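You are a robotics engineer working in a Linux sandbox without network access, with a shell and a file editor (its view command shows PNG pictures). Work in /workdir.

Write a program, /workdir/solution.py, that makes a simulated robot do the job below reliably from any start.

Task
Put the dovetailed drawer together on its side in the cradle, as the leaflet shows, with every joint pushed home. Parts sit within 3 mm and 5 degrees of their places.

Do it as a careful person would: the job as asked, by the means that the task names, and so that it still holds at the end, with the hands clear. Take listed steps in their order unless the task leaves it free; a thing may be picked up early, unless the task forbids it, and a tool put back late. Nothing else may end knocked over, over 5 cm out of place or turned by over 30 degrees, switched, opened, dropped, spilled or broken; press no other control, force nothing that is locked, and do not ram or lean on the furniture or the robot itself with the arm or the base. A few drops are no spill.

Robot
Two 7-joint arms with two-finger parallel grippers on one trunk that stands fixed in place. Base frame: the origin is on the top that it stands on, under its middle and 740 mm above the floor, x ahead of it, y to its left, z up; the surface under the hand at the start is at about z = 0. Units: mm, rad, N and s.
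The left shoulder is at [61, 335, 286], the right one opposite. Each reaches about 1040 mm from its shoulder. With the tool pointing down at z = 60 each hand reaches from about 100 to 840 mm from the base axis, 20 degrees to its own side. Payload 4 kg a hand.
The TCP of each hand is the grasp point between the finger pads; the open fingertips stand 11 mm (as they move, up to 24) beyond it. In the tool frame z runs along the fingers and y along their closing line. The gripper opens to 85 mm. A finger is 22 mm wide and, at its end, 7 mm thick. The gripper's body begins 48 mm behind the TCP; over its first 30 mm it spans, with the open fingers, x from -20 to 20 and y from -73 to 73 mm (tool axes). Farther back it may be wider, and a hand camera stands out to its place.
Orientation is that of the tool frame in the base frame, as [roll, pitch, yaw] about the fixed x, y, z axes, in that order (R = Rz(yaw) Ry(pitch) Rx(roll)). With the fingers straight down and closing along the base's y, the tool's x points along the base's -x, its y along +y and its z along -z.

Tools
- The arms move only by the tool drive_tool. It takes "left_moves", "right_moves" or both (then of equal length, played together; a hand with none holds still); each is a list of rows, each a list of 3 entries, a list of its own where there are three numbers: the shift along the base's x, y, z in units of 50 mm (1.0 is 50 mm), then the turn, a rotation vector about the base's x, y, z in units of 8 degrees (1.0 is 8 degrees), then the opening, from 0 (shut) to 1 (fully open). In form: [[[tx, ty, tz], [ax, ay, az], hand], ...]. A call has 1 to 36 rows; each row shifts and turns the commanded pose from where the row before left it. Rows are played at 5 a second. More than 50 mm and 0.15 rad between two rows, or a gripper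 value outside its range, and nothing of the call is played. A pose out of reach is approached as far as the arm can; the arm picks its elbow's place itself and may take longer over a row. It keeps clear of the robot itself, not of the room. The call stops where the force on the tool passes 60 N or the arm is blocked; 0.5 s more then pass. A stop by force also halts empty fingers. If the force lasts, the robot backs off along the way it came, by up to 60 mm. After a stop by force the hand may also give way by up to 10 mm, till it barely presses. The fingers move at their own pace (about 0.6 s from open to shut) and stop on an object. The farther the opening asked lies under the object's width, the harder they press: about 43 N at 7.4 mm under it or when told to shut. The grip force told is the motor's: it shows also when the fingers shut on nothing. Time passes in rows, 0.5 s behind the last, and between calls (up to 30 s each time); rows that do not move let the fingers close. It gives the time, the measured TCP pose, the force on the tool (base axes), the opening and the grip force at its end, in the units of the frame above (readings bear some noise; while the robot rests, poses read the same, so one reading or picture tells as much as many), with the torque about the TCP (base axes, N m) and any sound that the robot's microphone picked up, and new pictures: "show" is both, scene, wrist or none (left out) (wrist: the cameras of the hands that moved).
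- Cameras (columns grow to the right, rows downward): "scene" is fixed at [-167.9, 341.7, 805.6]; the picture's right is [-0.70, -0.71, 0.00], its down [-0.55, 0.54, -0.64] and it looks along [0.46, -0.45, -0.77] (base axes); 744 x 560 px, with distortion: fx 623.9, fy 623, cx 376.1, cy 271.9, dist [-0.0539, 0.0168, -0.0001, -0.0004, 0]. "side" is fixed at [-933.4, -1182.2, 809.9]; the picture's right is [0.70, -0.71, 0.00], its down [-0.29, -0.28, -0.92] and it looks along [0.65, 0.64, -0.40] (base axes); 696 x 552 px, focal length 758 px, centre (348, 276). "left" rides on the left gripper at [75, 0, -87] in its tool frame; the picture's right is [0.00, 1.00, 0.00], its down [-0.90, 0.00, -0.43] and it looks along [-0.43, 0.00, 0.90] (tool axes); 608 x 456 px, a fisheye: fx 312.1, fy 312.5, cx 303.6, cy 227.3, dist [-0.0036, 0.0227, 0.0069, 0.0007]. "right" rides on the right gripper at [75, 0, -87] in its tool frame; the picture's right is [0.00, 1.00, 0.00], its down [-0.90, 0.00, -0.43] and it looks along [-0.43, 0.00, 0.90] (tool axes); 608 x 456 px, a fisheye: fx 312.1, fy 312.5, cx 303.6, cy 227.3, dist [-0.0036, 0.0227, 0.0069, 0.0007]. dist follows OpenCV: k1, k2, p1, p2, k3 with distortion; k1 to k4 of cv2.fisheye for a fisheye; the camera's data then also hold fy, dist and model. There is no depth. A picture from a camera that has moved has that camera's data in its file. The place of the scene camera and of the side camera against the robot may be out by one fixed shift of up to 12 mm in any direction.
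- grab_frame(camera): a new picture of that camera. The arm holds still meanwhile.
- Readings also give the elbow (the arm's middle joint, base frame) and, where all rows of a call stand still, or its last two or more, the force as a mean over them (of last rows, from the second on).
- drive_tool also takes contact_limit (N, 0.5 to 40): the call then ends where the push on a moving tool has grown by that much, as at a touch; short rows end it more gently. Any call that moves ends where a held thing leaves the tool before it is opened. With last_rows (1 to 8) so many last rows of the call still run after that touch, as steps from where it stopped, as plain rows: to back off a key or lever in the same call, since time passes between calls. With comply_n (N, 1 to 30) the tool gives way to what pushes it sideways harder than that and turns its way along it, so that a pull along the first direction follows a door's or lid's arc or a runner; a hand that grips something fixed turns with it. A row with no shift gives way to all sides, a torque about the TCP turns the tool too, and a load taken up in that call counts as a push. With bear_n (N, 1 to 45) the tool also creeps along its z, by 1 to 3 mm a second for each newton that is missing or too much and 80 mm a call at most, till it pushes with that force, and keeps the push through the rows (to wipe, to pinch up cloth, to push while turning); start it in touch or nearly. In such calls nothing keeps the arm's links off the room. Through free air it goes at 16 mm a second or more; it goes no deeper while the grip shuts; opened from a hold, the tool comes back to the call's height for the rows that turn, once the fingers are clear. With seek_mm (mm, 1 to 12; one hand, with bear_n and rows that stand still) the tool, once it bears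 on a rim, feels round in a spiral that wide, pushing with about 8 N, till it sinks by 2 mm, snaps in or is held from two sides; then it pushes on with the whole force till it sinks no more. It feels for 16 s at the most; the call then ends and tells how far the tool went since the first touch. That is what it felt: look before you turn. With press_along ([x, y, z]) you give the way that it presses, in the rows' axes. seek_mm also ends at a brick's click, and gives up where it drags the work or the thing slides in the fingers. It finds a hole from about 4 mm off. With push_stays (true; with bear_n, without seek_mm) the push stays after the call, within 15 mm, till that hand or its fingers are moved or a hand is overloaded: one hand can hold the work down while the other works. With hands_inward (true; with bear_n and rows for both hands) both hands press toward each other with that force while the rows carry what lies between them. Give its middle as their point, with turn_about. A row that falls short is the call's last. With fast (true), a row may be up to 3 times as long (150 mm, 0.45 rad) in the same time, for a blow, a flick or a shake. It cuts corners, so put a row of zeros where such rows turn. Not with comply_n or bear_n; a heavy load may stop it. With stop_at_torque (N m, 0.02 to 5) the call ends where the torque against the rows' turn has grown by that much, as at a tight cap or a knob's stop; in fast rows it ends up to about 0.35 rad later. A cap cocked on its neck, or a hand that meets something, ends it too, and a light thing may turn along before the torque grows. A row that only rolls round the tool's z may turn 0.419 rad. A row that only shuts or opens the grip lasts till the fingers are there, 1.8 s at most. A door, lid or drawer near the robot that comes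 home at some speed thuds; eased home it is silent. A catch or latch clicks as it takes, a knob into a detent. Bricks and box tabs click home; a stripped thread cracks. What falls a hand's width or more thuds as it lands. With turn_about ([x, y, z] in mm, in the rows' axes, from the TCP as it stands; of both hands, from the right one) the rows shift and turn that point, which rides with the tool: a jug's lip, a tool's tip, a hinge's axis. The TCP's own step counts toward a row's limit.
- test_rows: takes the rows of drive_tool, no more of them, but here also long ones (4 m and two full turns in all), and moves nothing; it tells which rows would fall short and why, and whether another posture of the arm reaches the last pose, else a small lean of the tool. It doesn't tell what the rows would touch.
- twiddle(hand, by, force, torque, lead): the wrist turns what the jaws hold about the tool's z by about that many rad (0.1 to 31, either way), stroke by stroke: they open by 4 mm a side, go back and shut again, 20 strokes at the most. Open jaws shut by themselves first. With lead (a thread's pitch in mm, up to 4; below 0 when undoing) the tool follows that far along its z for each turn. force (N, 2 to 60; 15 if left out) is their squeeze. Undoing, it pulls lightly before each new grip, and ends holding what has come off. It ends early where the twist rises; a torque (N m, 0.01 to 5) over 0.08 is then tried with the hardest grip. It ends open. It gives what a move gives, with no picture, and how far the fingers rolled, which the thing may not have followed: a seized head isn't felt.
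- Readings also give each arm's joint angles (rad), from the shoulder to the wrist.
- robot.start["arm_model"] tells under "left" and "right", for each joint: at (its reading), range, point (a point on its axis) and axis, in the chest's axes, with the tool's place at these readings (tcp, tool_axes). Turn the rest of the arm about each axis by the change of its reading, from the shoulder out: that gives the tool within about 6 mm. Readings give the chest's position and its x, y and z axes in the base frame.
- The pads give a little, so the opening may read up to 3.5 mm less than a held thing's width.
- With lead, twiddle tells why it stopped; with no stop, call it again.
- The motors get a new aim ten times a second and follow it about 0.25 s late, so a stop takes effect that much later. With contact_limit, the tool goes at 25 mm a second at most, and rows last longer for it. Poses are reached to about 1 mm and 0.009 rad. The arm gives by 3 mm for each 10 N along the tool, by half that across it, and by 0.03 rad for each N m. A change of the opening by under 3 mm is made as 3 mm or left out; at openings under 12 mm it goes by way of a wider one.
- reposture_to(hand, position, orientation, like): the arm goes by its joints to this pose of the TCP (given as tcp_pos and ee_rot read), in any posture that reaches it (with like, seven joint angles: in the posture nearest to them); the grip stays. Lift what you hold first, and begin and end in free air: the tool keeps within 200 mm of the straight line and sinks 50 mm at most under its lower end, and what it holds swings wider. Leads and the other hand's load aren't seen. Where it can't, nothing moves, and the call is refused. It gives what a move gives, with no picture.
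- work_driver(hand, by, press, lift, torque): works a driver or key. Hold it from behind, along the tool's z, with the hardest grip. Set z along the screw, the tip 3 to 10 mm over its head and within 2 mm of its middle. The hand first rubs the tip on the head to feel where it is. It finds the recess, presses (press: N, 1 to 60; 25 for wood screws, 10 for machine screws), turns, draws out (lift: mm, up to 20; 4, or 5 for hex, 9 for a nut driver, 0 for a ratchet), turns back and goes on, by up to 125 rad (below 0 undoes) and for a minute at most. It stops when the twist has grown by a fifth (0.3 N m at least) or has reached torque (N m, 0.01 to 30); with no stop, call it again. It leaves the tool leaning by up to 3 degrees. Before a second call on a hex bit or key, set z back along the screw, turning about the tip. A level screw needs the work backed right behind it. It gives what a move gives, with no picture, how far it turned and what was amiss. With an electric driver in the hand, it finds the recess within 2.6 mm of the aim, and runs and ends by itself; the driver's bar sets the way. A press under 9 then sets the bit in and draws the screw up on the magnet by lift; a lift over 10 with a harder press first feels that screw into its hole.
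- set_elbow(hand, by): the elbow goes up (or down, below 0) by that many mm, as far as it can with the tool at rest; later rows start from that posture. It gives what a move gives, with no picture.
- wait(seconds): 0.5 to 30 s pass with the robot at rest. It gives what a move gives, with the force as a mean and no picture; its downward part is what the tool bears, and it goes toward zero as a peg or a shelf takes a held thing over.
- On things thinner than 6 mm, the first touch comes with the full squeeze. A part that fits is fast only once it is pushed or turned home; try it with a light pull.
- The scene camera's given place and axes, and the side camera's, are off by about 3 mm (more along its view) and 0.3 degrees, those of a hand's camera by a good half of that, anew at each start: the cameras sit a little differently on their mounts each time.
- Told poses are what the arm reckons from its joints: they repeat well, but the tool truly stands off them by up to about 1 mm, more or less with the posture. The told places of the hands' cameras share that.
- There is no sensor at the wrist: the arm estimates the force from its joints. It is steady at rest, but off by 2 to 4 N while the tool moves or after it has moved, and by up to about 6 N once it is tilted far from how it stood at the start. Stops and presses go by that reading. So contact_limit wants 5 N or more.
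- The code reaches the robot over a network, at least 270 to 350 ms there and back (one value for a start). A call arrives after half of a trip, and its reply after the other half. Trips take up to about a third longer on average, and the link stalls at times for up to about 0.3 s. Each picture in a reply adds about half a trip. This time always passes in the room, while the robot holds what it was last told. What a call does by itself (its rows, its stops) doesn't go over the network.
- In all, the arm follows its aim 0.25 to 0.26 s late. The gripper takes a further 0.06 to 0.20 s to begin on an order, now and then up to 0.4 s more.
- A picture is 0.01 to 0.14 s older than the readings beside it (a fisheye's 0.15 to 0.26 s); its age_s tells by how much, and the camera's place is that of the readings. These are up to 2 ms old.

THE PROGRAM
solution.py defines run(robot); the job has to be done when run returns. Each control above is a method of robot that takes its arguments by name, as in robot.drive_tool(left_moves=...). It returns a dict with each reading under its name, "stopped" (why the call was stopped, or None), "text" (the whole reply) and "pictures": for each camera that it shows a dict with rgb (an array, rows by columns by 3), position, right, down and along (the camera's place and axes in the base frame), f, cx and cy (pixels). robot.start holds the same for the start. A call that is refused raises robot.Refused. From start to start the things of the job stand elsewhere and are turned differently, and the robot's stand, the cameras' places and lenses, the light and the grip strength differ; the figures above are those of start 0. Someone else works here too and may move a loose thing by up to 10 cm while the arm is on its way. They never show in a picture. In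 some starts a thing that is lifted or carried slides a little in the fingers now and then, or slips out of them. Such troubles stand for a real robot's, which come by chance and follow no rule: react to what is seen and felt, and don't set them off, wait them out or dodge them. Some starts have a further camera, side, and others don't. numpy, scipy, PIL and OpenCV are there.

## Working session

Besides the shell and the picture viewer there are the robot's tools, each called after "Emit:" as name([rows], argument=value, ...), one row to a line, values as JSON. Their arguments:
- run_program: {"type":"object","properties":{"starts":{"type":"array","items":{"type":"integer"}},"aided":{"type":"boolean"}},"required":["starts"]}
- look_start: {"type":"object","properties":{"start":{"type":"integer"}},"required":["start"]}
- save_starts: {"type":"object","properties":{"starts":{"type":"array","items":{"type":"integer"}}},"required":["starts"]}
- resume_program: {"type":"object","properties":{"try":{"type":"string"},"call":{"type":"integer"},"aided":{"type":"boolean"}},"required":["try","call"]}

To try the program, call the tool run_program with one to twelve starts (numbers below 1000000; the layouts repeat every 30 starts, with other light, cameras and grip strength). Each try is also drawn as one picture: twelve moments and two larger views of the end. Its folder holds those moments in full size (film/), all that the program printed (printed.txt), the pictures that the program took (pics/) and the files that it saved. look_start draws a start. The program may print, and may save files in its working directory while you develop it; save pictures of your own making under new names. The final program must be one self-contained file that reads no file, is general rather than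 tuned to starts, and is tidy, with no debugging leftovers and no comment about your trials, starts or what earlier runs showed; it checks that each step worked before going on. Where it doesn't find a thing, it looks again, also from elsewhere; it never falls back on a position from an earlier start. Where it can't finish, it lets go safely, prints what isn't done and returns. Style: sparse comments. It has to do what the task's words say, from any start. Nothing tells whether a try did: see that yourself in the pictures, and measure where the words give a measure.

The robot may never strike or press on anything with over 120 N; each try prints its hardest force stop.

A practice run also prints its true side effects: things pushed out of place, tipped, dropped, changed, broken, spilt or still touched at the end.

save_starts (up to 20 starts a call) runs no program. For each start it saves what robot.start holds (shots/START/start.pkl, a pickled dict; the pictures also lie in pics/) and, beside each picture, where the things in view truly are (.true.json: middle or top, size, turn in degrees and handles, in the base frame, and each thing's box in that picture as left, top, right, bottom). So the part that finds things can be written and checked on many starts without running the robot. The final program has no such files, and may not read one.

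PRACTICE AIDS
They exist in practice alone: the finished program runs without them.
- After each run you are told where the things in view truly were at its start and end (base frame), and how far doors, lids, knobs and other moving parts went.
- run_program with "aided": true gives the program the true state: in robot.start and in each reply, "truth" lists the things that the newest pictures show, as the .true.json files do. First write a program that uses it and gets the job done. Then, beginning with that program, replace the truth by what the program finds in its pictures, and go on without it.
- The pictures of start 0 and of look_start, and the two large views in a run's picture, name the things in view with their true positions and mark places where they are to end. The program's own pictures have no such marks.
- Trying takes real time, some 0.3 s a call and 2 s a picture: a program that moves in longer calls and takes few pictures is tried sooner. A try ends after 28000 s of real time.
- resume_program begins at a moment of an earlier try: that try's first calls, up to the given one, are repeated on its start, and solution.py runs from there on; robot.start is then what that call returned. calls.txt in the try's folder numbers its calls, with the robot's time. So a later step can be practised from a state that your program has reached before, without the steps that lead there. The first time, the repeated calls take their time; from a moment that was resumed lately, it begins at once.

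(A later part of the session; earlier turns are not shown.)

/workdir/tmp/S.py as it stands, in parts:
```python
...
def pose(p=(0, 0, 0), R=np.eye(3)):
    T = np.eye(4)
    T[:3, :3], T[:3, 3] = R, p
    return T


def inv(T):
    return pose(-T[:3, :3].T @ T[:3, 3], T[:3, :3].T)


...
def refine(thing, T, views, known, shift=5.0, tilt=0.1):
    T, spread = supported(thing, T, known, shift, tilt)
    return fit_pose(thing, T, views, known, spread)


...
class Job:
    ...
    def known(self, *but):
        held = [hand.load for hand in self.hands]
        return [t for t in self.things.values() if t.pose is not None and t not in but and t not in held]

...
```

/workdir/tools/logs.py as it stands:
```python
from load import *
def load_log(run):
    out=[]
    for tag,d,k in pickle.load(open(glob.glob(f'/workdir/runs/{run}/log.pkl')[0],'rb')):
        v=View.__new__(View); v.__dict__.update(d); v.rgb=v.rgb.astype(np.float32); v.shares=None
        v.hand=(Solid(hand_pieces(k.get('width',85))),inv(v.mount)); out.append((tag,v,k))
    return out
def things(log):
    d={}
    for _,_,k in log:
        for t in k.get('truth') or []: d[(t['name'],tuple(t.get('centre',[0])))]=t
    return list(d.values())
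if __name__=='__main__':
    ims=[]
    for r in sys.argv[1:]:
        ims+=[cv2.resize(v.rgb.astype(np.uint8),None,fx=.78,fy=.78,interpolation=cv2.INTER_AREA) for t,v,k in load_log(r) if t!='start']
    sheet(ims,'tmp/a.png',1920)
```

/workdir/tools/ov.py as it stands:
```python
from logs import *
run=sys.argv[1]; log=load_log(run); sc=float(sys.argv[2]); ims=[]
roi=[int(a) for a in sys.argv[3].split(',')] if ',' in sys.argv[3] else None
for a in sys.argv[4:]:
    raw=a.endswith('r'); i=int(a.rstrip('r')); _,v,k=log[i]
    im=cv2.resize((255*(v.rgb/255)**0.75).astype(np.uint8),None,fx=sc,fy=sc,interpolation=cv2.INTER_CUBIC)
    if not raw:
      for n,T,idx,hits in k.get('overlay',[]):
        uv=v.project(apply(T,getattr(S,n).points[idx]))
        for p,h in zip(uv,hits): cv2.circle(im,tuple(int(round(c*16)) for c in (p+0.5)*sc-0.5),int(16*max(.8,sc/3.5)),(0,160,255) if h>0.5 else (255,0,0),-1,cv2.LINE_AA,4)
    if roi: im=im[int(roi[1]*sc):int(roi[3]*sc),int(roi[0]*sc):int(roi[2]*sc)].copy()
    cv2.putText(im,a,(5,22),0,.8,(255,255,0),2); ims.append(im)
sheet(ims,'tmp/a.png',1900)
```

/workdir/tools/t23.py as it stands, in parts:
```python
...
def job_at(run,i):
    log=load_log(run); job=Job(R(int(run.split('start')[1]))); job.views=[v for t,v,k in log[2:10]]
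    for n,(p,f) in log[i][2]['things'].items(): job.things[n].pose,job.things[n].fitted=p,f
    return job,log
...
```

```bash
cd /workdir && n=$(grep -n "plan second" runs/038_start203/notes.txt | head -1 | cut -d: -f1); m=$(grep -n "ok=False leans" runs/038_start203/notes.txt | head -1 | cut -d: -f1); echo $n $m; sed -n "$((m-42)),$((m+8))p" runs/038_start203/notes.txt | grep -v "accept\|approach\|land" | cut -c1-165
```

```text
118 143
#129 v33 swing left extra=0 t=438.40
#130 v34 slip first divider firm=q0.74 n120 x=[ 0.85  0.25 -3.45] best=q0.74 n120 bx=[ 0.85  0.25 -3.45] moved=False
#130 v34 sight first divider fit=q0.76 n951 x=([-0.88 0.21 -0.95 | -2 -2 3] [0.33 -0.03 0.73 | 3 -4 -0])
#134 v34 touch first divider slid=-1.22 f=[-0.2 -0.9 -1.4] stop=True
#135 v35 slip first divider firm=q0.85 n120 x=[-0.09  0.06  0.12] best=q0.85 n120 bx=[-0.09  0.06  0.12] moved=False
#135 v35 sight first divider fit=q0.75 n1783 x=([-0.73 0.36 -0.63 | 0 -3 4] [0.39 -0.03 0.65 | 3 -4 -1])
#137 v36 slip first divider firm=q0.88 n120 x=[-0.16  0.01 -3.19] best=q0.88 n120 bx=[-0.16  0.01 -3.19] moved=False
#137 v36 sight first divider fit=q0.74 n2590 x=([-0.51 0.30 -1.12 | -2 -1 3] [0.43 -0.03 0.55 | 4 -4 -1])
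#139 v36 lined first divider miss=[-0.15 -0.30 6.81 | 4 1 3]
#140 v36 sink first divider to=-2 miss=[0.15 -0.01 -0.59 | 4 1 3] f=[ 0.4 -0.5  2.1] stop=False
#141 v36 press first divider miss=[0.37 -0.46 -0.79 | 5 -2 1] force=[-1.1  0.9 11.2]
#142 v36 relax first divider miss=[0.53 -0.45 -0.59 | 3 -1 1] force=[ 0.5 -0.2  2.4]
#146 v38 review front fit=q0.81 c0.84 m0.73 n658 off=[-0.07 1.36 -2.99 | -5 2 -3] ok=True leans=False
#146 v38 review back fit=q0.75 c0.93 m0.70 n558 off=[-0.28 -0.42 -2.04 | -3 -1 -3] ok=True leans=False
#146 v38 review bottom fit=q0.75 c0.94 m0.75 n270 off=[-0.06 1.11 -3.06 | -1 0 1] ok=True leans=False
#146 v38 review first divider fit=q0.70 c0.81 m0.70 n391 off=[-1.08 0.19 -2.12 | -9 2 0] ok=True leans=False
#146 v38 plan second divider hand=left span=8.00 direct=True start=[287.70 214.50 101.54 | -1 2 1503] end=[313.71 -9.34 112.29 | -2 -2 -1]
#147 v38 swing left extra=0 t=480.60
#152 v40 grip second divider width=8.10 squeeze=21.30 force=[-0.6 -1.4  0.4]
#155 v40 swing left extra=0 t=498.50
#156 v41 slip second divider firm=q0.15 n120 x=[0.17 0.34 1.43] best=q0.15 n120 bx=[0.17 0.34 1.43] moved=False
#156 v41 sight second divider fit=q0.26 n1002 x=([-0.82 -0.13 1.49 | -1 3 5] [0.37 -0.04 0.12 | 0 1 -0])
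#160 v41 touch second divider slid=2.14 f=[-0.6  2.5  0.3] stop=True
#161 v42 slip second divider firm=q0.15 n120 x=[ 0.05 -0.1  -3.31] best=q0.15 n120 bx=[ 0.05 -0.1  -3.31] moved=False
#161 v42 sight second divider fit=q0.17 n964 x=([-3.31 -0.40 -0.40 | -1 3 2] [-0.11 -0.03 0.05 | -0 -3 -0])
#163 v43 slip second divider firm=q0.17 n120 x=[0.02 0.37 3.38] best=q0.25 n74 bx=[   0.16    5.5  -253.41] moved=True
#163 v43 sight second divider fit=q0.17 n1895 x=([-2.94 -0.12 -1.14 | -2 1 3] [-0.08 -0.02 -0.02 | 0 -3 -0])
#166 v43 touch second divider slid=16.12 f=[ 0.9 -0.4  0.7] stop=True
#167 v44 slip second divider firm=q0.11 n64 x=[-0.12 -0.05  0.06] best=q0.22 n53 bx=[13.47  1.31  4.74] moved=True
#167 v44 sight second divider fit=q0.22 n885 x=([-2.37 -0.94 -0.01 | -0 -1 -2] [0.02 0.05 -0.00 | -0 -0 -0])
#169 v45 slip second divider firm=q0.20 n54 x=[-0.24 -1.18 -7.61] best=q0.20 n54 bx=[-0.24 -1.18 -7.61] moved=False
#169 v45 sight second divider fit=q0.20 n1933 x=([-2.46 -0.66 1.11 | 1 3 -3] [0.03 0.21 -0.05 | -1 -0 -0])
#179 v45 lined second divider miss=[0.24 0.20 7.25 | -1 -1 1]
#180 v45 sink second divider to=-2 miss=[0.04 0.30 -1.45 | -1 -1 1] f=[ 0.3 -1.9  2. ] stop=False
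#181 v45 press second divider miss=[0.24 -0.00 -5.85 | -1 -1 1] force=[-0.8 -1.6 -0.3]
#182 v45 relax second divider miss=[0.24 -0.00 -5.75 | -1 -1 1] force=[-0.8 -1.5 -0.3]
#186 v47 review front fit=q0.30 c0.42 m0.00 n603 off=[-0.39 1.20 -1.67 | 140 -2 -9] ok=False leans=True
#186 v47 review back fit=q0.26 c0.72 m0.24 n432 off=[-0.16 -0.06 -9.01 | -91 -0 6] ok=False leans=True
#186 v47 review bottom fit=q0.17 c0.84 m0.16 n258 off=[0.01 -0.09 0.45 | -0 0 0] ok=False leans=False
#186 v47 review first divider fit=q0.28 c0.14 m0.06 n381 off=[-0.21 0.48 2.62 | -121 0 5] ok=False leans=True
#186 v47 review second divider fit=q0.23 c0.55 m0.18 n345 off=[1.95 -0.11 7.74 | 5 1 -5] ok=False leans=False
#186 v47 plan second divider hand=right span=8.00 direct=False start=[316.30 -9.99 119.66 | 2 1 -4] end=[190.00 8.00 93.61 | 0 -0 0]
#187 v47 swing left extra=0 t=577.20
#189 v47 swing right extra=135 t=593.50
```

```bash
cd /workdir && export OMP_NUM_THREADS=1 OPENBLAS_NUM_THREADS=1 && sed -n 116,126p runs/038_start203/notes.txt | cut -c1-165;  python tools/ov.py 038_start203 1 x 38r 39r 40r 41 42r 46r; sed -n 146,157p runs/038_start203/calls.txt | cut -c1-260
```

```text
#146 v38 review bottom fit=q0.75 c0.94 m0.75 n270 off=[-0.06 1.11 -3.06 | -1 0 1] ok=True leans=False
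#146 v38 review first divider fit=q0.70 c0.81 m0.70 n391 off=[-1.08 0.19 -2.12 | -9 2 0] ok=True leans=False
#146 v38 plan second divider hand=left span=8.00 direct=True start=[287.70 214.50 101.54 | -1 2 1503] end=[313.71 -9.34 112.29 | -2 -2 -1]
#147 v38 swing left extra=0 t=480.60
#148 v39 accept second divider ok=True fit=q0.69 c0.69 m0.68 n101 pose=[283.97 200.18 59.44 | 7 7 1533]
#148 v39 approach second divider off=[-14.45 2.73 -0.23 | 8 -2 30]
#149 v40 accept second divider ok=True fit=q0.65 c0.65 m0.60 n258 pose=[284.40 198.63 59.74 | -4 -4 1537]
#149 v40 approach second divider off=[-1.54 -0.48 0.31 | -14 -1 4]
#152 v40 grip second divider width=8.10 squeeze=21.30 force=[-0.6 -1.4  0.4]
#155 v40 swing left extra=0 t=498.50
#156 v41 slip second divider firm=q0.15 n120 x=[0.17 0.34 1.43] best=q0.15 n120 bx=[0.17 0.34 1.43] moved=False
146 474.7 s drive_tool
147 480.6 s reposture_to
148 482.5 s drive_tool
149 484.5 s drive_tool
150 485.9 s drive_tool
151 488.9 s drive_tool
152 490.9 s drive_tool
153 492.6 s drive_tool
154 494.1 s drive_tool
155 498.5 s reposture_to
156 500.4 s drive_tool
157 502.4 s drive_tool
```

View /workdir/tmp/a.png

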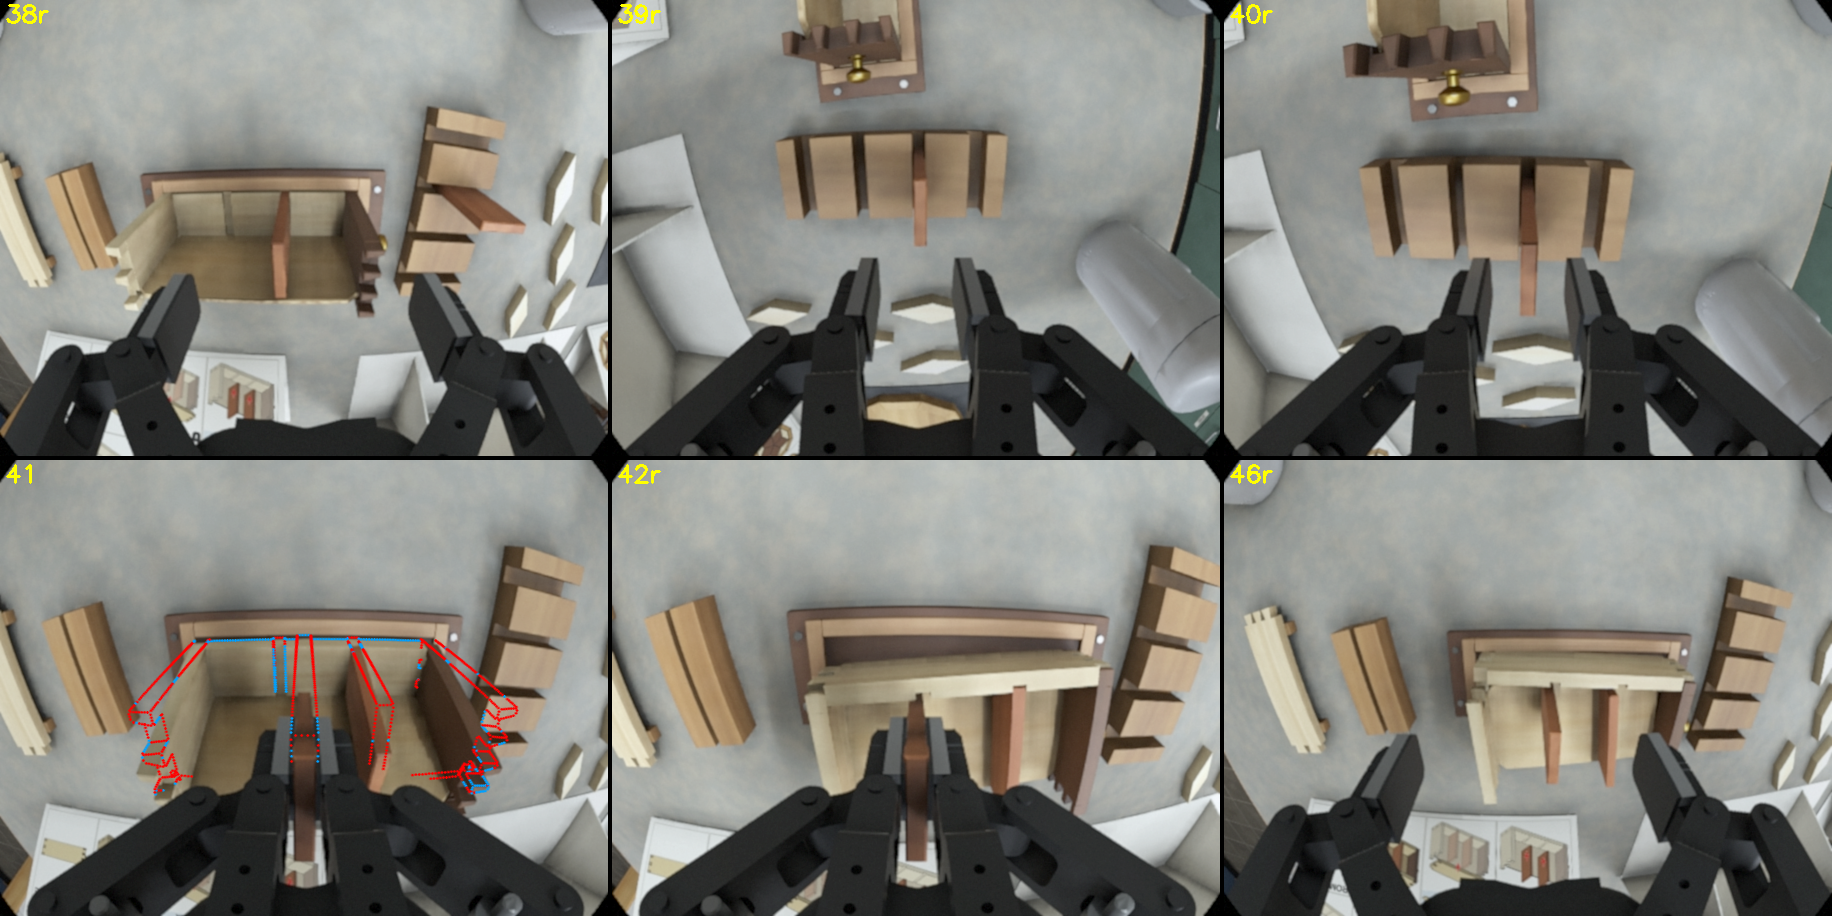

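```bash
cd /workdir && export OMP_NUM_THREADS=1 OPENBLAS_NUM_THREADS=1 && cat > tools/t35.py <<'EOF'
from t23 import *
job,log=job_at('038_start203',39); part=job.things['second divider']; known=job.known(part); T=part.pose
for vs in ([39],[39,40],[37,38,39]):
    views=[log[i][1] for i in vs]; out=[]
    for dx in (0,-5,-10,-15,5):
        f=refine(part,T@pose(dx*X),views,known,4,.05); out.append('%d: q%.2f c%.2f m%.2f n%d dx%.1f'%(dx,f.quality,f.colour,f.merit,f.count,(inv(T)@f.pose)[0,3]))
    print(vs,out)
import re
from collections import defaultdict
D=defaultdict(list); A=defaultdict(list); Sg=defaultdict(list)
for run in sorted(glob.glob('runs/03[478]*')):
    direct=False; first=False
    for l in open(run+'/notes.txt'):
        if run.endswith('203') and l.startswith('#146'): break
        m=re.search(r'plan (.*) hand.*direct=(\w+)',l)
        if m: direct=m[2]=='True'; first=True
        m=re.search(r'v(\d+) slip (.*) firm=q(\S+).*best=q(\S+)',l)
        if m and direct: D[m[2][-7:],first].append((float(m[4]),run[-3:]+':'+m[1])); first=False
        m=re.search(r'v(\d+) sight (.*) fit=q(\S+)',l)
        if m: Sg[m[2][-7:]].append((float(m[3]),run[-3:]+':'+m[1]))
        m=re.search(r'v(\d+) approach (.*) off=\[(\S+) (\S+) (\S+) \|',l)
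        if m: A[m[2][-7:]].append((-round(float(np.linalg.norm([float(m[k]) for k in (3,4,5)])),1),run[-3:]+':'+m[1]))
for nm,d in (('slip',D),('sight',Sg),('approach',A)):
    for k,v in sorted(d.items()): print(nm,k,len(v),'med',np.median([a for a,_ in v]),sorted(v)[:7])
EOF
python tools/t35.py
```

```text
[39] ['0: q0.67 c0.89 m0.67 n137 dx1.1', '-5: q0.67 c0.69 m0.67 n109 dx-14.4', '-10: q0.67 c0.70 m0.67 n107 dx-14.5', '-15: q0.68 c0.68 m0.66 n103 dx-15.6', '5: q0.66 c0.90 m0.66 n137 dx1.5']
[39, 40] ['0: q0.69 c0.91 m0.69 n347 dx1.0', '-5: q0.65 c0.72 m0.65 n240 dx-14.4', '-10: q0.65 c0.66 m0.61 n258 dx-15.6', '-15: q0.65 c0.65 m0.60 n258 dx-15.7', '5: q0.68 c0.89 m0.68 n346 dx1.0']
[37, 38, 39] ['0: q0.81 c0.86 m0.81 n483 dx0.3', '-5: q0.42 c0.70 m0.42 n501 dx-11.7', '-10: q0.39 c0.68 m0.38 n463 dx-13.1', '-15: q0.39 c0.68 m0.37 n461 dx-13.4', '5: q0.81 c0.86 m0.81 n483 dx0.4']
slip ('back', False) 64 med 0.81 [(0.44, '195:38'), (0.47, '174:85'), (0.48, '151:38'), (0.58, '174:86'), (0.63, '153:30'), (0.68, '194:21'), (0.7, '153:29')]
slip ('back', True) 28 med 0.75 [(0.41, '151:37'), (0.48, '195:37'), (0.54, '153:28'), (0.54, '174:84'), (0.65, '203:20'), (0.66, '200:19'), (0.68, '197:19')]
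slip ('bottom', False) 66 med 0.66 [(0.35, '151:51'), (0.36, '174:94'), (0.38, '174:95'), (0.45, '153:60'), (0.48, '153:38'), (0.49, '151:63'), (0.51, '153:36')]
slip ('bottom', True) 31 med 0.54 [(0.38, '203:27'), (0.39, '153:59'), (0.45, '159:37'), (0.45, '159:50'), (0.47, '198:34'), (0.48, '160:27'), (0.5, '174:93')]
slip ('divider', False) 122 med 0.85 [(0.61, '159:68'), (0.64, '192:44'), (0.66, '159:67'), (0.69, '151:69'), (0.72, '151:70'), (0.72, '158:81'), (0.73, '158:80')]
slip ('divider', True) 55 med 0.8 [(0.6, '153:73'), (0.63, '158:79'), (0.64, '151:68'), (0.64, '159:66'), (0.67, '153:66'), (0.67, '197:33'), (0.69, '197:40')]
slip ('er side', False) 75 med 0.81 [(0.72, '160:49'), (0.73, '151:83'), (0.73, '198:56'), (0.74, '194:78'), (0.74, '199:49'), (0.75, '153:83'), (0.75, '160:50')]
slip ('er side', True) 25 med 0.74 [(0.56, '165:112'), (0.62, '199:47'), (0.63, '194:77'), (0.63, '198:55'), (0.65, '195:67'), (0.66, '191:47'), (0.69, '151:82')]
slip ('front', False) 101 med 0.76 [(0.68, '153:14'), (0.68, '153:18'), (0.69, '198:21'), (0.7, '153:21'), (0.7, '198:19'), (0.71, '198:13'), (0.71, '198:16')]
slip ('front', True) 28 med 0.77 [(0.68, '198:12'), (0.7, '197:12'), (0.72, '153:12'), (0.72, '196:12'), (0.73, '185:12'), (0.73, '191:12'), (0.73, '203:12')]
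sight back 90 med 0.81 [(0.29, '151:37'), (0.3, '151:38'), (0.33, '151:39'), (0.65, '195:38'), (0.68, '174:85'), (0.68, '195:40'), (0.68, '195:41')]
sight bottom 93 med 0.81 [(0.53, '196:26'), (0.72, '159:51'), (0.73, '159:50'), (0.74, '159:37'), (0.74, '159:52'), (0.74, '197:26'), (0.74, '197:27')]
sight divider 171 med 0.79 [(0.61, '158:81'), (0.62, '159:68'), (0.66, '151:70'), (0.67, '158:80'), (0.72, '200:41'), (0.73, '153:67'), (0.73, '153:68')]
sight er side 100 med 0.8 [(0.71, '198:55'), (0.73, '153:80'), (0.73, '153:82'), (0.73, '160:48'), (0.73, '199:47'), (0.74, '153:81'), (0.74, '153:83')]
sight front 104 med 0.825 [(0.77, '153:14'), (0.77, '153:18'), (0.78, '153:13'), (0.79, '153:12'), (0.79, '153:17'), (0.79, '153:22'), (0.79, '159:13')]
approach back 56 med -0.5 [(-1.9, '203:18'), (-1.7, '198:25'), (-1.5, '151:35'), (-1.5, '192:17'), (-1.4, '158:54'), (-1.4, '163:36'), (-1.4, '174:49')]
approach bottom 62 med -1.0 [(-3.4, '199:24'), (-3.3, '195:44'), (-3.0, '184:28'), (-2.9, '191:24'), (-2.8, '194:24'), (-2.8, '198:32'), (-2.8, '201:28')]
approach divider 110 med -0.8500000000000001 [(-13.0, '151:66'), (-12.7, '158:77'), (-11.4, '159:65'), (-6.7, '192:49'), (-6.0, '182:39'), (-5.8, '159:64'), (-5.7, '197:32')]
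approach er side 88 med -0.6499999999999999 [(-4.0, '199:45'), (-2.2, '174:118'), (-2.2, '184:49'), (-2.1, '174:77'), (-2.0, '158:99'), (-2.0, '200:45'), (-1.9, '156:45')]
approach front 121 med -0.6 [(-3.0, '198:10'), (-2.9, '203:10'), (-2.5, '163:10'), (-2.5, '195:65'), (-2.3, '163:10'), (-2.1, '191:10'), (-2.1, '195:23')]
```

```bash
cd /workdir && export OMP_NUM_THREADS=1 OPENBLAS_NUM_THREADS=1 && grep -hE "v6[5-8] (approach|slip|accept)" runs/034_start151/notes.txt | cut -c1-150; grep -hE "v7[6-9] (approach|slip|accept)" runs/034_start158/notes.txt| cut -c1-150;  grep -hE "v6[4-6] (approach|slip|accept)" runs/034_start159/notes.txt| cut -c1-150; grep -hE "v(49|50|51) (approach|slip)" runs/037_start192/notes.txt| cut -c1-150; grep -hE "v3[5-9] |v4[01] " runs/034_start151/notes.txt | cut -c1-150 | head -20;  grep -hE "v2[4-7] " runs/038_start196/notes.txt | cut -c1-150 | head -20; python tools/ov.py 034_start151 1 x 37 38 ; cp tmp/a.png tmp/b.png; python tools/ov.py 038_start196 1 x 26;  python -c "
import cv2,numpy as np
cv2.imwrite('tmp/a.png',np.hstack([cv2.imread('tmp/b.png')[:,:1224],cv2.imread('tmp/a.png')[:,:612]]))"
```

```text
#318 v66 accept first divider ok=True fit=q0.69 c0.78 m0.69 n133 pose=[358.94 220.21 59.73 | -24 -19 1473]
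#318 v66 approach first divider off=[-13.00 -0.93 0.03 | -20 0 8]
#319 v67 accept first divider ok=True fit=q0.64 c0.75 m0.64 n265 pose=[358.16 217.74 59.78 | 0 3 1422]
#319 v67 approach first divider off=[-2.53 0.53 0.05 | 30 1 -51]
#326 v68 slip first divider firm=q0.16 n120 x=[-0.01  0.3   1.8 ] best=q0.64 n116 bx=[   7.67   -6.82 -143.9 ] moved=True
#260 v77 accept second divider ok=True fit=q0.74 c0.82 m0.74 n173 pose=[194.58 196.33 59.76 | -18 -25 1961]
#260 v77 approach second divider off=[-12.65 -1.44 -0.16 | -27 -1 -5]
#261 v78 accept second divider ok=True fit=q0.66 c0.67 m0.63 n319 pose=[195.36 193.17 59.81 | -11 -16 1969]
#261 v78 approach second divider off=[-3.22 0.48 0.06 | 10 -1 9]
#268 v79 slip second divider firm=q0.21 n117 x=[-0.29 -0.06  0.19] best=q0.63 n111 bx=[   1.58   -9.11 -101.24] moved=True
#274 v64 accept second divider ok=True fit=q0.73 c0.77 m0.73 n137 pose=[296.84 202.52 59.79 | -2 -2 1656]
#274 v64 approach second divider off=[-5.65 -1.11 0.22 | -15 -2 23]
#275 v65 accept second divider ok=True fit=q0.69 c0.64 m0.62 n276 pose=[296.24 191.10 59.75 | 16 18 1660]
#275 v65 approach second divider off=[-11.33 1.56 -0.03 | 24 0 4]
#282 v66 slip second divider firm=q0.19 n120 x=[-0.07 -0.35 -2.39] best=q0.64 n118 bx=[   7.78   -4.68 -172.48] moved=True
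#194 v49 approach second divider off=[-0.47 0.81 -6.67 | -4 -6 16]
#195 v50 approach second divider off=[-0.75 -0.03 1.62 | -0 -1 -3]
#200 v51 slip second divider firm=q0.80 n121 x=[ 0.01 -0.3  -3.23] best=q0.80 n121 bx=[ 0.01 -0.3  -3.23] moved=False
#139 v35 accept back ok=True fit=q0.84 c0.99 m0.82 n245 pose=[319.33 -35.23 68.23 | 263 -3 5]
#139 v35 approach back off=[-0.85 1.03 0.63 | -1 3 -0]
#140 v36 accept back ok=True fit=q0.83 c0.99 m0.81 n479 pose=[319.79 -35.11 67.79 | 264 -5 4]
#140 v36 approach back off=[0.46 0.01 -0.45 | 1 -2 -1]
#143 v36 grip back width=12.10 squeeze=28.10 force=[ 0.7 -0.6 -0.1]
#146 v36 swing right extra=0 t=443.60
#147 v37 slip back firm=q0.41 n169 x=[-0.37 -0.15  0.01] best=q0.41 n169 bx=[-0.37 -0.15  0.01] moved=False
#147 v37 sight back fit=q0.29 n1235 x=([-2.47 -0.73 -1.00 | 1 1 -1] [-0.24 0.02 -0.34 | 16 0 -4])
#150 v38 slip back firm=q0.48 n171 x=[ -0.15   0.36 -10.51] best=q0.48 n171 bx=[ -0.15   0.36 -10.51] moved=False
#150 v38 sight back fit=q0.30 n2327 x=([-2.69 -0.72 -0.01 | 1 -1 1] [-0.17 0.03 -0.38 | 2 -1 -0])
#152 v39 slip back firm=q0.81 n170 x=[-0.02  0.17 -8.23] best=q0.81 n170 bx=[-0.02  0.17 -8.23] moved=False
#152 v39 sight back fit=q0.33 n3378 x=([-2.88 -0.87 0.31 | 2 -1 -0] [-0.15 0.02 -0.27 | 2 -8 -0])
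#158 v39 land  tries=6
#158 v39 lined back miss=[-1.41 -0.50 16.26 | -4 6 4]
#159 v39 sink back to=6.50 miss=[-1.11 -0.10 16.26 | -2 4 4] f=[ 0.  -0.6 -0.7] stop=True
#160 v40 slip back firm=q0.71 n170 x=[-0.28  1.03 -4.69] best=q0.71 n170 bx=[-0.28  1.03 -4.69] moved=False
#167 v40 land  tries=6
#167 v40 lined back miss=[0.29 -0.15 14.76 | 3 2 6]
#168 v40 sink back to=6.50 miss=[0.59 0.05 6.46 | 3 2 4] f=[ 0.7 -0.6 -0.8] stop=False
#169 v40 sink back to=-2 miss=[0.39 0.25 5.76 | 1 2 3] f=[ 0.6 -0.6 -0.5] stop=True
#85 v24 accept bottom ok=True fit=q0.76 c0.91 m0.76 n301 pose=[228.72 -205.42 60.03 | -47 -41 -1788]
#85 v24 approach bottom off=[0.03 0.37 2.45 | 1 -5 -4]
#86 v25 accept bottom ok=True fit=q0.76 c0.92 m0.76 n502 pose=[228.93 -204.88 60.05 | -49 -42 -1785]
#86 v25 approach bottom off=[-0.57 0.10 0.06 | 0 -2 2]
#89 v25 grip bottom width=4.00 squeeze=34.70 force=[ 0.1 -0.2 -0.8]
#92 v25 swing right extra=0 t=359.20
#93 v26 slip bottom firm=q0.67 n88 x=[ 0.13  0.2  -0.32] best=q0.67 n88 bx=[ 0.13  0.2  -0.32] moved=False
#93 v26 sight bottom fit=q0.53 n958 x=([0.70 0.37 -0.44 | -1 -1 15] [0.15 -0.07 0.06 | 0 0 0])
#96 v27 slip bottom firm=q0.73 n88 x=[ 0.32 -0.11 -1.27] best=q0.73 n88 bx=[ 0.32 -0.11 -1.27] moved=False
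#96 v27 sight bottom fit=q0.80 n1616 x=([-2.67 0.52 -2.93 | 0 1 1] [-0.04 -0.07 0.22 | 0 -1 0])
```

View /workdir/tmp/a.png

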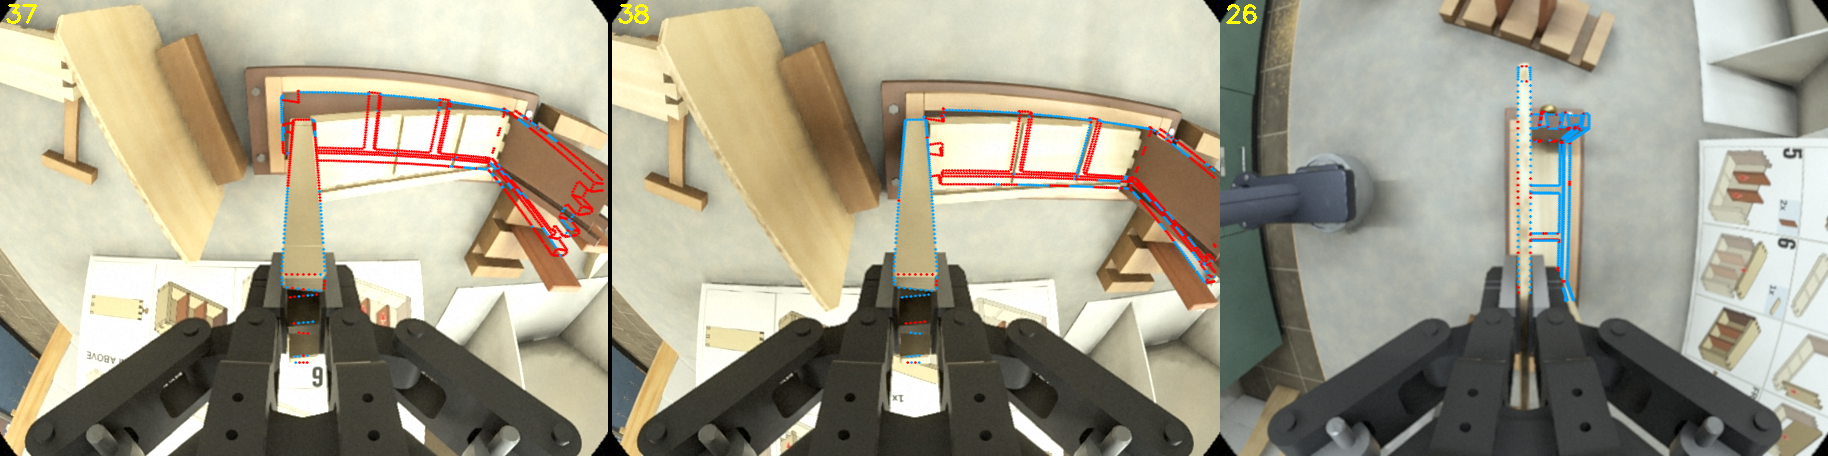

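```bash
cd /workdir && wc -l src/*.py tools/* && cat tools/b.sh && cat tools/x_debug.py && ls runs | tail -30
```

```text
   142 src/a_geom.py
   109 src/b_parts.py
   129 src/c_fit.py
   203 src/d_hand.py
   311 src/e_find.py
   128 src/f_plan.py
   641 src/g_job.py
     1 tools/b.sh
    37 tools/base.py
     1 tools/bd.sh
    35 tools/cam.py
    45 tools/dbg.py
     4 tools/dump.py
    19 tools/e1.py
    10 tools/e2.py
     7 tools/e3.py
    19 tools/e4.py
    12 tools/e5.py
    26 tools/e6.py
    21 tools/list.py
     5 tools/load.py
    17 tools/logs.py
    13 tools/mont.py
     2 tools/n.sh
    13 tools/ov.py
    19 tools/resume.py
    23 tools/slides.py
    22 tools/t1.py
    14 tools/t10.py
    19 tools/t11.py
    10 tools/t12.py
    20 tools/t13.py
    15 tools/t14.py
    14 tools/t15.py
    19 tools/t16.py
     8 tools/t17.py
    13 tools/t18.py
    25 tools/t2.py
    32 tools/t20.py
    18 tools/t21.py
    20 tools/t22.py
    21 tools/t23.py
     7 tools/t24.py
    10 tools/t25.py
    15 tools/t26.py
    16 tools/t27.py
    18 tools/t28.py
     7 tools/t29.py
    15 tools/t3.py
    13 tools/t30.py
    17 tools/t31.py
    15 tools/t32.py
    16 tools/t33.py
    12 tools/t34.py
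    24 tools/t35.py
    46 tools/t4.py
     8 tools/t5.py
    11 tools/t6.py
    11 tools/t7.py
     6 tools/t8.py
    17 tools/t9.py
    10 tools/tr.py
    26 tools/x1.py
    17 tools/x2.py
    27 tools/x3.py
    21 tools/x_common.py
    59 tools/x_debug.py
    13 tools/x_drop.py
     8 tools/zoom.py
  2727 total
cd /workdir; cat src/*.py tools/x_debug.py > solution.py; python -m pyflakes solution.py 2>/dev/null; python -c "import ast;ast.parse(open('/workdir/solution.py').read())"

import pickle, time, traceback
np.set_printoptions(precision=2,suppress=True,linewidth=250)
LOG=[]; CALLS=[0]; OUT=open('notes.txt','w'); T0=time.time()
def fmt(v):
    if isinstance(v,Fit): return 'q%.2f'%v.quality+(' c%.2f m%.2f'%(v.colour,v.merit) if hasattr(v,'merit') else '')+' n%d'%v.count
    if isinstance(v,np.ndarray) and v.shape==(6,): return '[%.2f %.2f %.2f | %.0f %.0f %.0f]'%tuple(v*[1,1,1,1e3,1e3,1e3])
    if isinstance(v,(list,tuple)): return '('+' '.join(map(fmt,v))+')'
    if isinstance(v,(float,np.floating)): return '%.2f'%v
    return str(v)
def note(tag,name='',**k):
    lay=k.pop('layout',None)
    OUT.write('#%d v%d %s %s '%(CALLS[0],len(LOG)-1,tag,name)+' '.join(f'{a}={fmt(b)}' for a,b in k.items())+'\n'); OUT.flush()
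    if lay is not None:
        names={id(v):n for n,v in globals().items() if isinstance(v,Shape)}
        pl=lay(k['fit'].x)
        for v,_,_,_ in pl:
            if tag!='review' or 'overlay' not in LOG[v.index][2]: LOG[v.index][2]['overlay']=[]
        for (v,sh,T,_),m,h in zip(pl,k['fit'].matches,k['fit'].hits): LOG[v.index][2]['overlay'].append((names[id(sh)],T,m[0],h))
_view=Hand.view
def view(self):
    v=_view(self); v.index=len(LOG); d=dict(v.__dict__); d['rgb']=v.rgb.astype(np.uint8); d['hand']=None
    job=JOB[0]
    LOG.append(('view',d,dict(hand=self.name,width=self.width,truth=self.reply.get('truth'),load=self.load and self.load.name,hold=self.hold,call=CALLS[0],
        things={n:(t.pose,t.fitted) for n,t in job.things.items()})))
    return v
Hand.view=view
_accept=Job.accept
def accept(self,thing,fit):
    ok=_accept(self,thing,fit)
    note('accept',thing.name,ok=ok,**({} if fit is None else dict(fit=fit,pose=twist_of(fit.pose))))
    return ok
Job.accept=accept
_play=Hand.play
def play(self,*a,**k):
    r=_play(self,*a,**k)
    if r and 'changed by as much' not in r: note('STOP',r,f=self.force)
    extra=[l for l in self.reply['text'].split('\n') if any(w in l for w in ('thud','click','sound','slid','slip','heard'))]
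    if extra: note('TEXT',str(extra))
    return r
Hand.play=play
class Counting:
    def __init__(s,r): s.r=r; s.start=r.start; s.Refused=r.Refused
    def __getattr__(s,n):
        f=getattr(s.r,n)
        def g(**k):
            CALLS[0]+=1; r=f(**k)
            if n=='test_rows' and 'short' in r['text']: note('TEST',r['text'][:420].replace('\n',' '))
            return r
        return g
JOB=[None]
def run(robot):
    try:
        JOB[0]=Job(Counting(robot))
        if 'STATE' in globals(): experiment(JOB[0],begin(JOB[0]))
        else: JOB[0].run()
        print('fitted',[int(p.fitted) for p in JOB[0].parts],'calls',CALLS[0],'views',len(LOG))
    except Exception: print(traceback.format_exc()[-700:])
    finally: pickle.dump(LOG,open('log.pkl','wb'))
034_start156
034_start157
034_start158
034_start159
034_start160
034_start163
034_start165
034_start174
035_start151
036_start163
037_start163
037_start174
037_start182
037_start184
037_start185
037_start187
037_start191
037_start192
037_start194
037_start195
038_start174
038_start195
038_start196
038_start197
038_start198
038_start199
038_start200
038_start201
038_start202
038_start203
```

```bash
cd /workdir && cat src/a_geom.py src/b_parts.py
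```

```text
"""Assembles the dovetailed drawer on its side in the cradle (mm, rad, N)."""
import contextlib
import functools
import heapq
import itertools

import cv2
import numpy as np
from scipy import ndimage
from scipy.spatial import ConvexHull, cKDTree
from scipy.spatial.transform import Rotation

X, Y, Z = np.eye(3)
DEG = np.pi / 180


# ---------------------------------------------------------------- poses

def unit(v):
    return v / (np.linalg.norm(v, axis=-1, keepdims=True) + 1e-12)


def turn(v):
    return cv2.Rodrigues(np.asarray(v, float))[0]


def turn_of(R):
    return Rotation.from_matrix(R).as_rotvec()


def pose(p=(0, 0, 0), R=np.eye(3)):
    T = np.eye(4)
    T[:3, :3], T[:3, 3] = R, p
    return T


def inv(T):
    return pose(-T[:3, :3].T @ T[:3, 3], T[:3, :3].T)


def apply(T, P):
    return np.asarray(P, float) @ T[:3, :3].T + T[:3, 3]


def twist(x):
    return pose(x[:3], turn(x[3:6]))


def twist_of(T):
    return np.r_[T[:3, 3], turn_of(T[:3, :3])]


def shifted(T, d):
    return pose(d) @ T


def angle_between(A, B):
    return np.linalg.norm(turn_of(A[:3, :3] @ B[:3, :3].T))


def close(A, B, distance, angle):
    return np.linalg.norm((A - B)[:3, 3]) < distance and angle_between(A, B) < angle


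def heading(v):
    return np.arctan2(v[1], v[0])


# ---------------------------------------------------------------- solids

def box(x, y, z):
    return np.array(list(itertools.product(x, y, z)), float)


def prism(outline, z):
    return np.array([(x, y, h) for x, y in outline for h in z], float)


class Solid:
    """A union of convex pieces, each given by its corners."""

    def __init__(self, pieces):
        self.pieces = [np.asarray(p, float) for p in pieces]
        self.hulls = [ConvexHull(p) for p in self.pieces]
        faces = [np.unique(np.round(h.equations, 5), axis=0) for h in self.hulls]
        most = max(map(len, faces))
        self.faces = np.array([np.resize(f, (most, 4)) for f in faces], np.float32)
        self.corners = np.vstack(self.pieces)

    def gaps(self, P):
        """Distance (at least) from each point to the solid; negative inside."""
        P = np.asarray(P, np.float32)
        out = np.full(len(P), np.inf, np.float32)
        for f in self.faces:
            np.minimum(out, (f[:, :3] @ P.T + f[:, 3:]).max(0), out=out)
        return out

    def entry(self, eye, P):
        """Fraction of the way from the eye to each point at which the solid is met."""
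        way = (np.asarray(P) - eye).astype(np.float32).T
        first = np.full(len(P), np.inf, np.float32)
        for f in self.faces:
            rate = f[:, :3] @ way
            rate[np.abs(rate) < 1e-6] = 1e-6
            t = -(f[:, :3] @ eye.astype(np.float32) + f[:, 3])[:, None] / rate
            enter = np.where(rate < 0, t, 0).max(0)
            leave = np.where(rate > 0, t, np.inf).min(0)
            np.minimum(first, np.where(enter < leave, enter, np.inf), out=first)
        return first


class Shape(Solid):
    """A solid with sample points along its true edges and on its skin."""

    def __init__(self, pieces, step=2.0, round_pieces=()):
        super().__init__(list(pieces) + list(round_pieces))
        points, along, line = [], [], []
        for corners, hull in zip(pieces, self.hulls):
            for i, others in enumerate(hull.neighbors):
                for j in others[others > i]:
                    if hull.equations[i, :3] @ hull.equations[j, :3] > 0.999:
                        continue
                    a, b = corners[np.intersect1d(hull.simplices[i], hull.simplices[j])]
                    length = np.linalg.norm(b - a)
                    if length < 2.4:
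                        continue
                    n = max(1, int((length - 1) / (step if length > 20 else 0.75 * step)))
                    s = (0.5 + (length - 1) * (np.arange(n) + 0.5) / n) / length
                    points.append(a + s[:, None] * (b - a))
                    along.append(np.tile(unit(b - a), (n, 1)))
                    line.append(np.full(n, len(line)))
        P, T, line = np.vstack(points), np.vstack(along), np.concatenate(line)
        u = unit(np.cross(T, [0.31, 0.57, 0.76]))
        angles = np.arange(24) * np.pi / 12
        ring = np.cos(angles)[:, None, None] * u + np.sin(angles)[:, None, None] * np.cross(T, u)
        outside = self.gaps((P + 0.1 * ring).reshape(-1, 3)).reshape(24, -1) > 1e-4
        keep = (outside.sum(0) > 2) & (np.abs(outside.sum(0) - 12) > 1)
        for i, j in sorted(cKDTree(np.hstack([P, 9 * np.abs(T)])).query_pairs(0.3 * step)):
            if keep[i] and np.linalg.norm(np.cross(P[j] - P[i], T[i])) < 0.05:
                keep[j] = False
        self.points, self.along, self.line = P[keep], T[keep], line[keep]
        self.outward = unit((ring * outside[..., None]).sum(0))[keep]


# ---------------------------------------------------------------- the parts
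# Every part's frame is at its middle, with the axes that it has in the finished
# drawer: x toward the bottom panel, y toward the front, z up.

HALF_WIDTH, HALF_LENGTH, BOARD = 28.0, 95.0, 12.0
SHOULDER = HALF_LENGTH - BOARD
INNER_HEIGHT = 96.0
PIN_LENGTH = 11.5
GROOVE, GROOVE_DEPTH = (16.7, 21.3), 4.3
HOUSING, HOUSING_WIDTH = 27.7, 8.6
PLAY, TAPER = 0.3, 2.0
SLOT_FLOOR = 8.0
FRONT_PINS = [(-28, -21.9), (-12.0, -5.2), (5.2, 12.0), (21.9, 28)]
BACK_PINS = [(-28, -20.5), (-4.5, 4.5), (20.5, 28)]


def side_pieces():
    low, floor, top = -BOARD / 2, BOARD / 2 - GROOVE_DEPTH, BOARD / 2
    end = SHOULDER - PLAY
    pieces = [box((-HALF_WIDTH, HALF_WIDTH), (-end, end), (low, floor)),
              box((GROOVE[1], HALF_WIDTH), (-end, end), (floor, top))]
    near, far = HOUSING - HOUSING_WIDTH / 2, HOUSING + HOUSING_WIDTH / 2
    for y in ((-end, -far), (-near, near), (far, end)):
        pieces.append(box((-HALF_WIDTH, GROOVE[0]), y, (floor, top)))
    for sign, pins in ((1, FRONT_PINS), (-1, BACK_PINS)):
        pieces.append(box(GROOVE, (sign * (end - 0.8), sign * end), (floor, top)))
        for (_, a), (b, _) in zip(pins, pins[1:]):
            a, b = a + PLAY, b - PLAY
            pieces.append(prism([(a, sign * end), (b, sign * end), (b + TAPER, sign * HALF_LENGTH),
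                                 (a - TAPER, sign * HALF_LENGTH)], (low, top)))
    return pieces


def end_pieces(pins, sign):
    """The front (sign 1) or the back (sign -1)."""
    outer, inner = sign * BOARD / 2, -sign * BOARD / 2
    floor, h = inner + sign * GROOVE_DEPTH, INNER_HEIGHT / 2
    pieces = [box((-HALF_WIDTH, GROOVE[0]), (inner, outer), (-h, h)),
              box(GROOVE, (floor, outer), (-h, h)),
              box((GROOVE[1], HALF_WIDTH), (inner, outer), (-h, h))]
    for a, b in pins:
        narrow = (a + TAPER * (a > -HALF_WIDTH), b - TAPER * (b < HALF_WIDTH))
        outline = [(a, inner), (b, inner), (narrow[1], outer), (narrow[0], outer)]
        pieces += [prism(outline, (up * h, up * (h + PIN_LENGTH - 0.15))) for up in (1, -1)]
    return pieces


def knob_pieces():
    def rings(*profile):
        return np.array([(r * np.cos(a), y, r * np.sin(a)) for y, r in profile for a in np.arange(8) * np.pi / 4])
    return [rings((6, 3.5), (15, 3.5)), rings((14, 4), (18, 9.5), (22, 9.5), (25, 4))]


def cradle_pieces():
    z = -15.0
    return [box((-47, 47), (-124, 124), (z, z + 9)),
            box((-40.5, -28.4), (-95.4, 95.4), (z + 9, z + 17)), box((28.4, 40.5), (-95.4, 95.4), (z + 9, z + 17)),
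            box((-40.5, 40.5), (-107.5, -95.4), (z + 9, z + 17)), box((-40.5, 40.5), (95.4, 107.5), (z + 9, z + 17))]


def block_pieces(width, *cuts):
    cuts, across = [-x for x in cuts[::-1]] + list(cuts), (-width / 2, width / 2)
    return [box(cuts[::len(cuts) - 1], across, (-15, -7))] + [box(x, across, (-7, 15)) for x in zip(cuts[::2], cuts[1::2])]


SIDE = Shape(side_pieces())
UPPER = Shape([p * (1, 1, -1) for p in side_pieces()])
CRADLE = Shape(side_pieces() + cradle_pieces())
FRONT = Shape(end_pieces(FRONT_PINS, 1), round_pieces=knob_pieces())
BACK = Shape(end_pieces(BACK_PINS, -1))
DIVIDER = Shape([box((-22, 22), (-4, 4), (-51.7, 51.7))])
PANEL = Shape([np.vstack([box((-2, 2), (-86.5, 86.5), (-44, 44)), box((-2, 2), (-78.5, 78.5), (-52, 52))])])
BLOCK = Shape(block_pieces(75, 19.5, 30.5, 67.5, 82.5, 100), step=3)
PANEL_BLOCK = Shape(block_pieces(120, 3.3, 27.5), step=3)
REST = Shape([box((-58, 58), (-7, 7), (-7, 0))] + [box(x, (-34, 34), (-7, 7)) for x in ((-72, -58), (58, 72))], step=3)


# ---------------------------------------------------------------- the hand, in its tool frame

def finger_advance(width):
    """How much farther out the fingers stand at this opening than when wide open."""
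    return np.sqrt(57.0 ** 2 - (width / 2 - 7.2) ** 2) - 44.7


def pad_pieces(width):
    outline = [(x * a, z + finger_advance(width)) for x, z in ((11, -27), (11, 7), (7, 11)) for a in (1, -1)]
    return [np.array([(x, side * (width / 2 + y), z) for x, z in outline for y in across])
            for side in (1, -1) for across in [(0.0, 6.5)]]


def hand_pieces(width):
    w, a = width / 2, finger_advance(width)
    pieces = pad_pieces(width)
    for side in (1, -1):
        link = [(14, w - 1, a - 27), (14, w + 14, a - 26), (14, w + 31, a - 33), (14, max(w + 33, 66), -62),
                (20, w - 4, a - 46), (20, 4, -80), (20, 60, -100), (20, w + 12, a - 44)]
        pieces += [box((-8, 8), (side * (w + 5), side * (w + 12)), (a - 27, a)),
                   np.array([(s * x, side * y, z) for x, y, z in link for s in (1, -1)])]
    ring = [(np.cos(t), np.sin(t)) for t in np.arange(12) * np.pi / 6]
    pieces.append(np.vstack([box((-16, 16), (-19, 19), (-49, -50)), box((-30, 30), (-30, 30), (-66, -67)),
                             prism(np.multiply(ring, 39), (-100, -140))]))
    return pieces


WRIST_PIECES = [prism([(47 * np.cos(t), 47 * np.sin(t)) for t in np.arange(12) * np.pi / 6], (-140, -330)),
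                box((30, 97), (-20, 20), (-127, -76)), box((30, 88), (-47, 47), (-180, -138)),
                box((-62, -30), (-15, 15), (-118, -73))]
```

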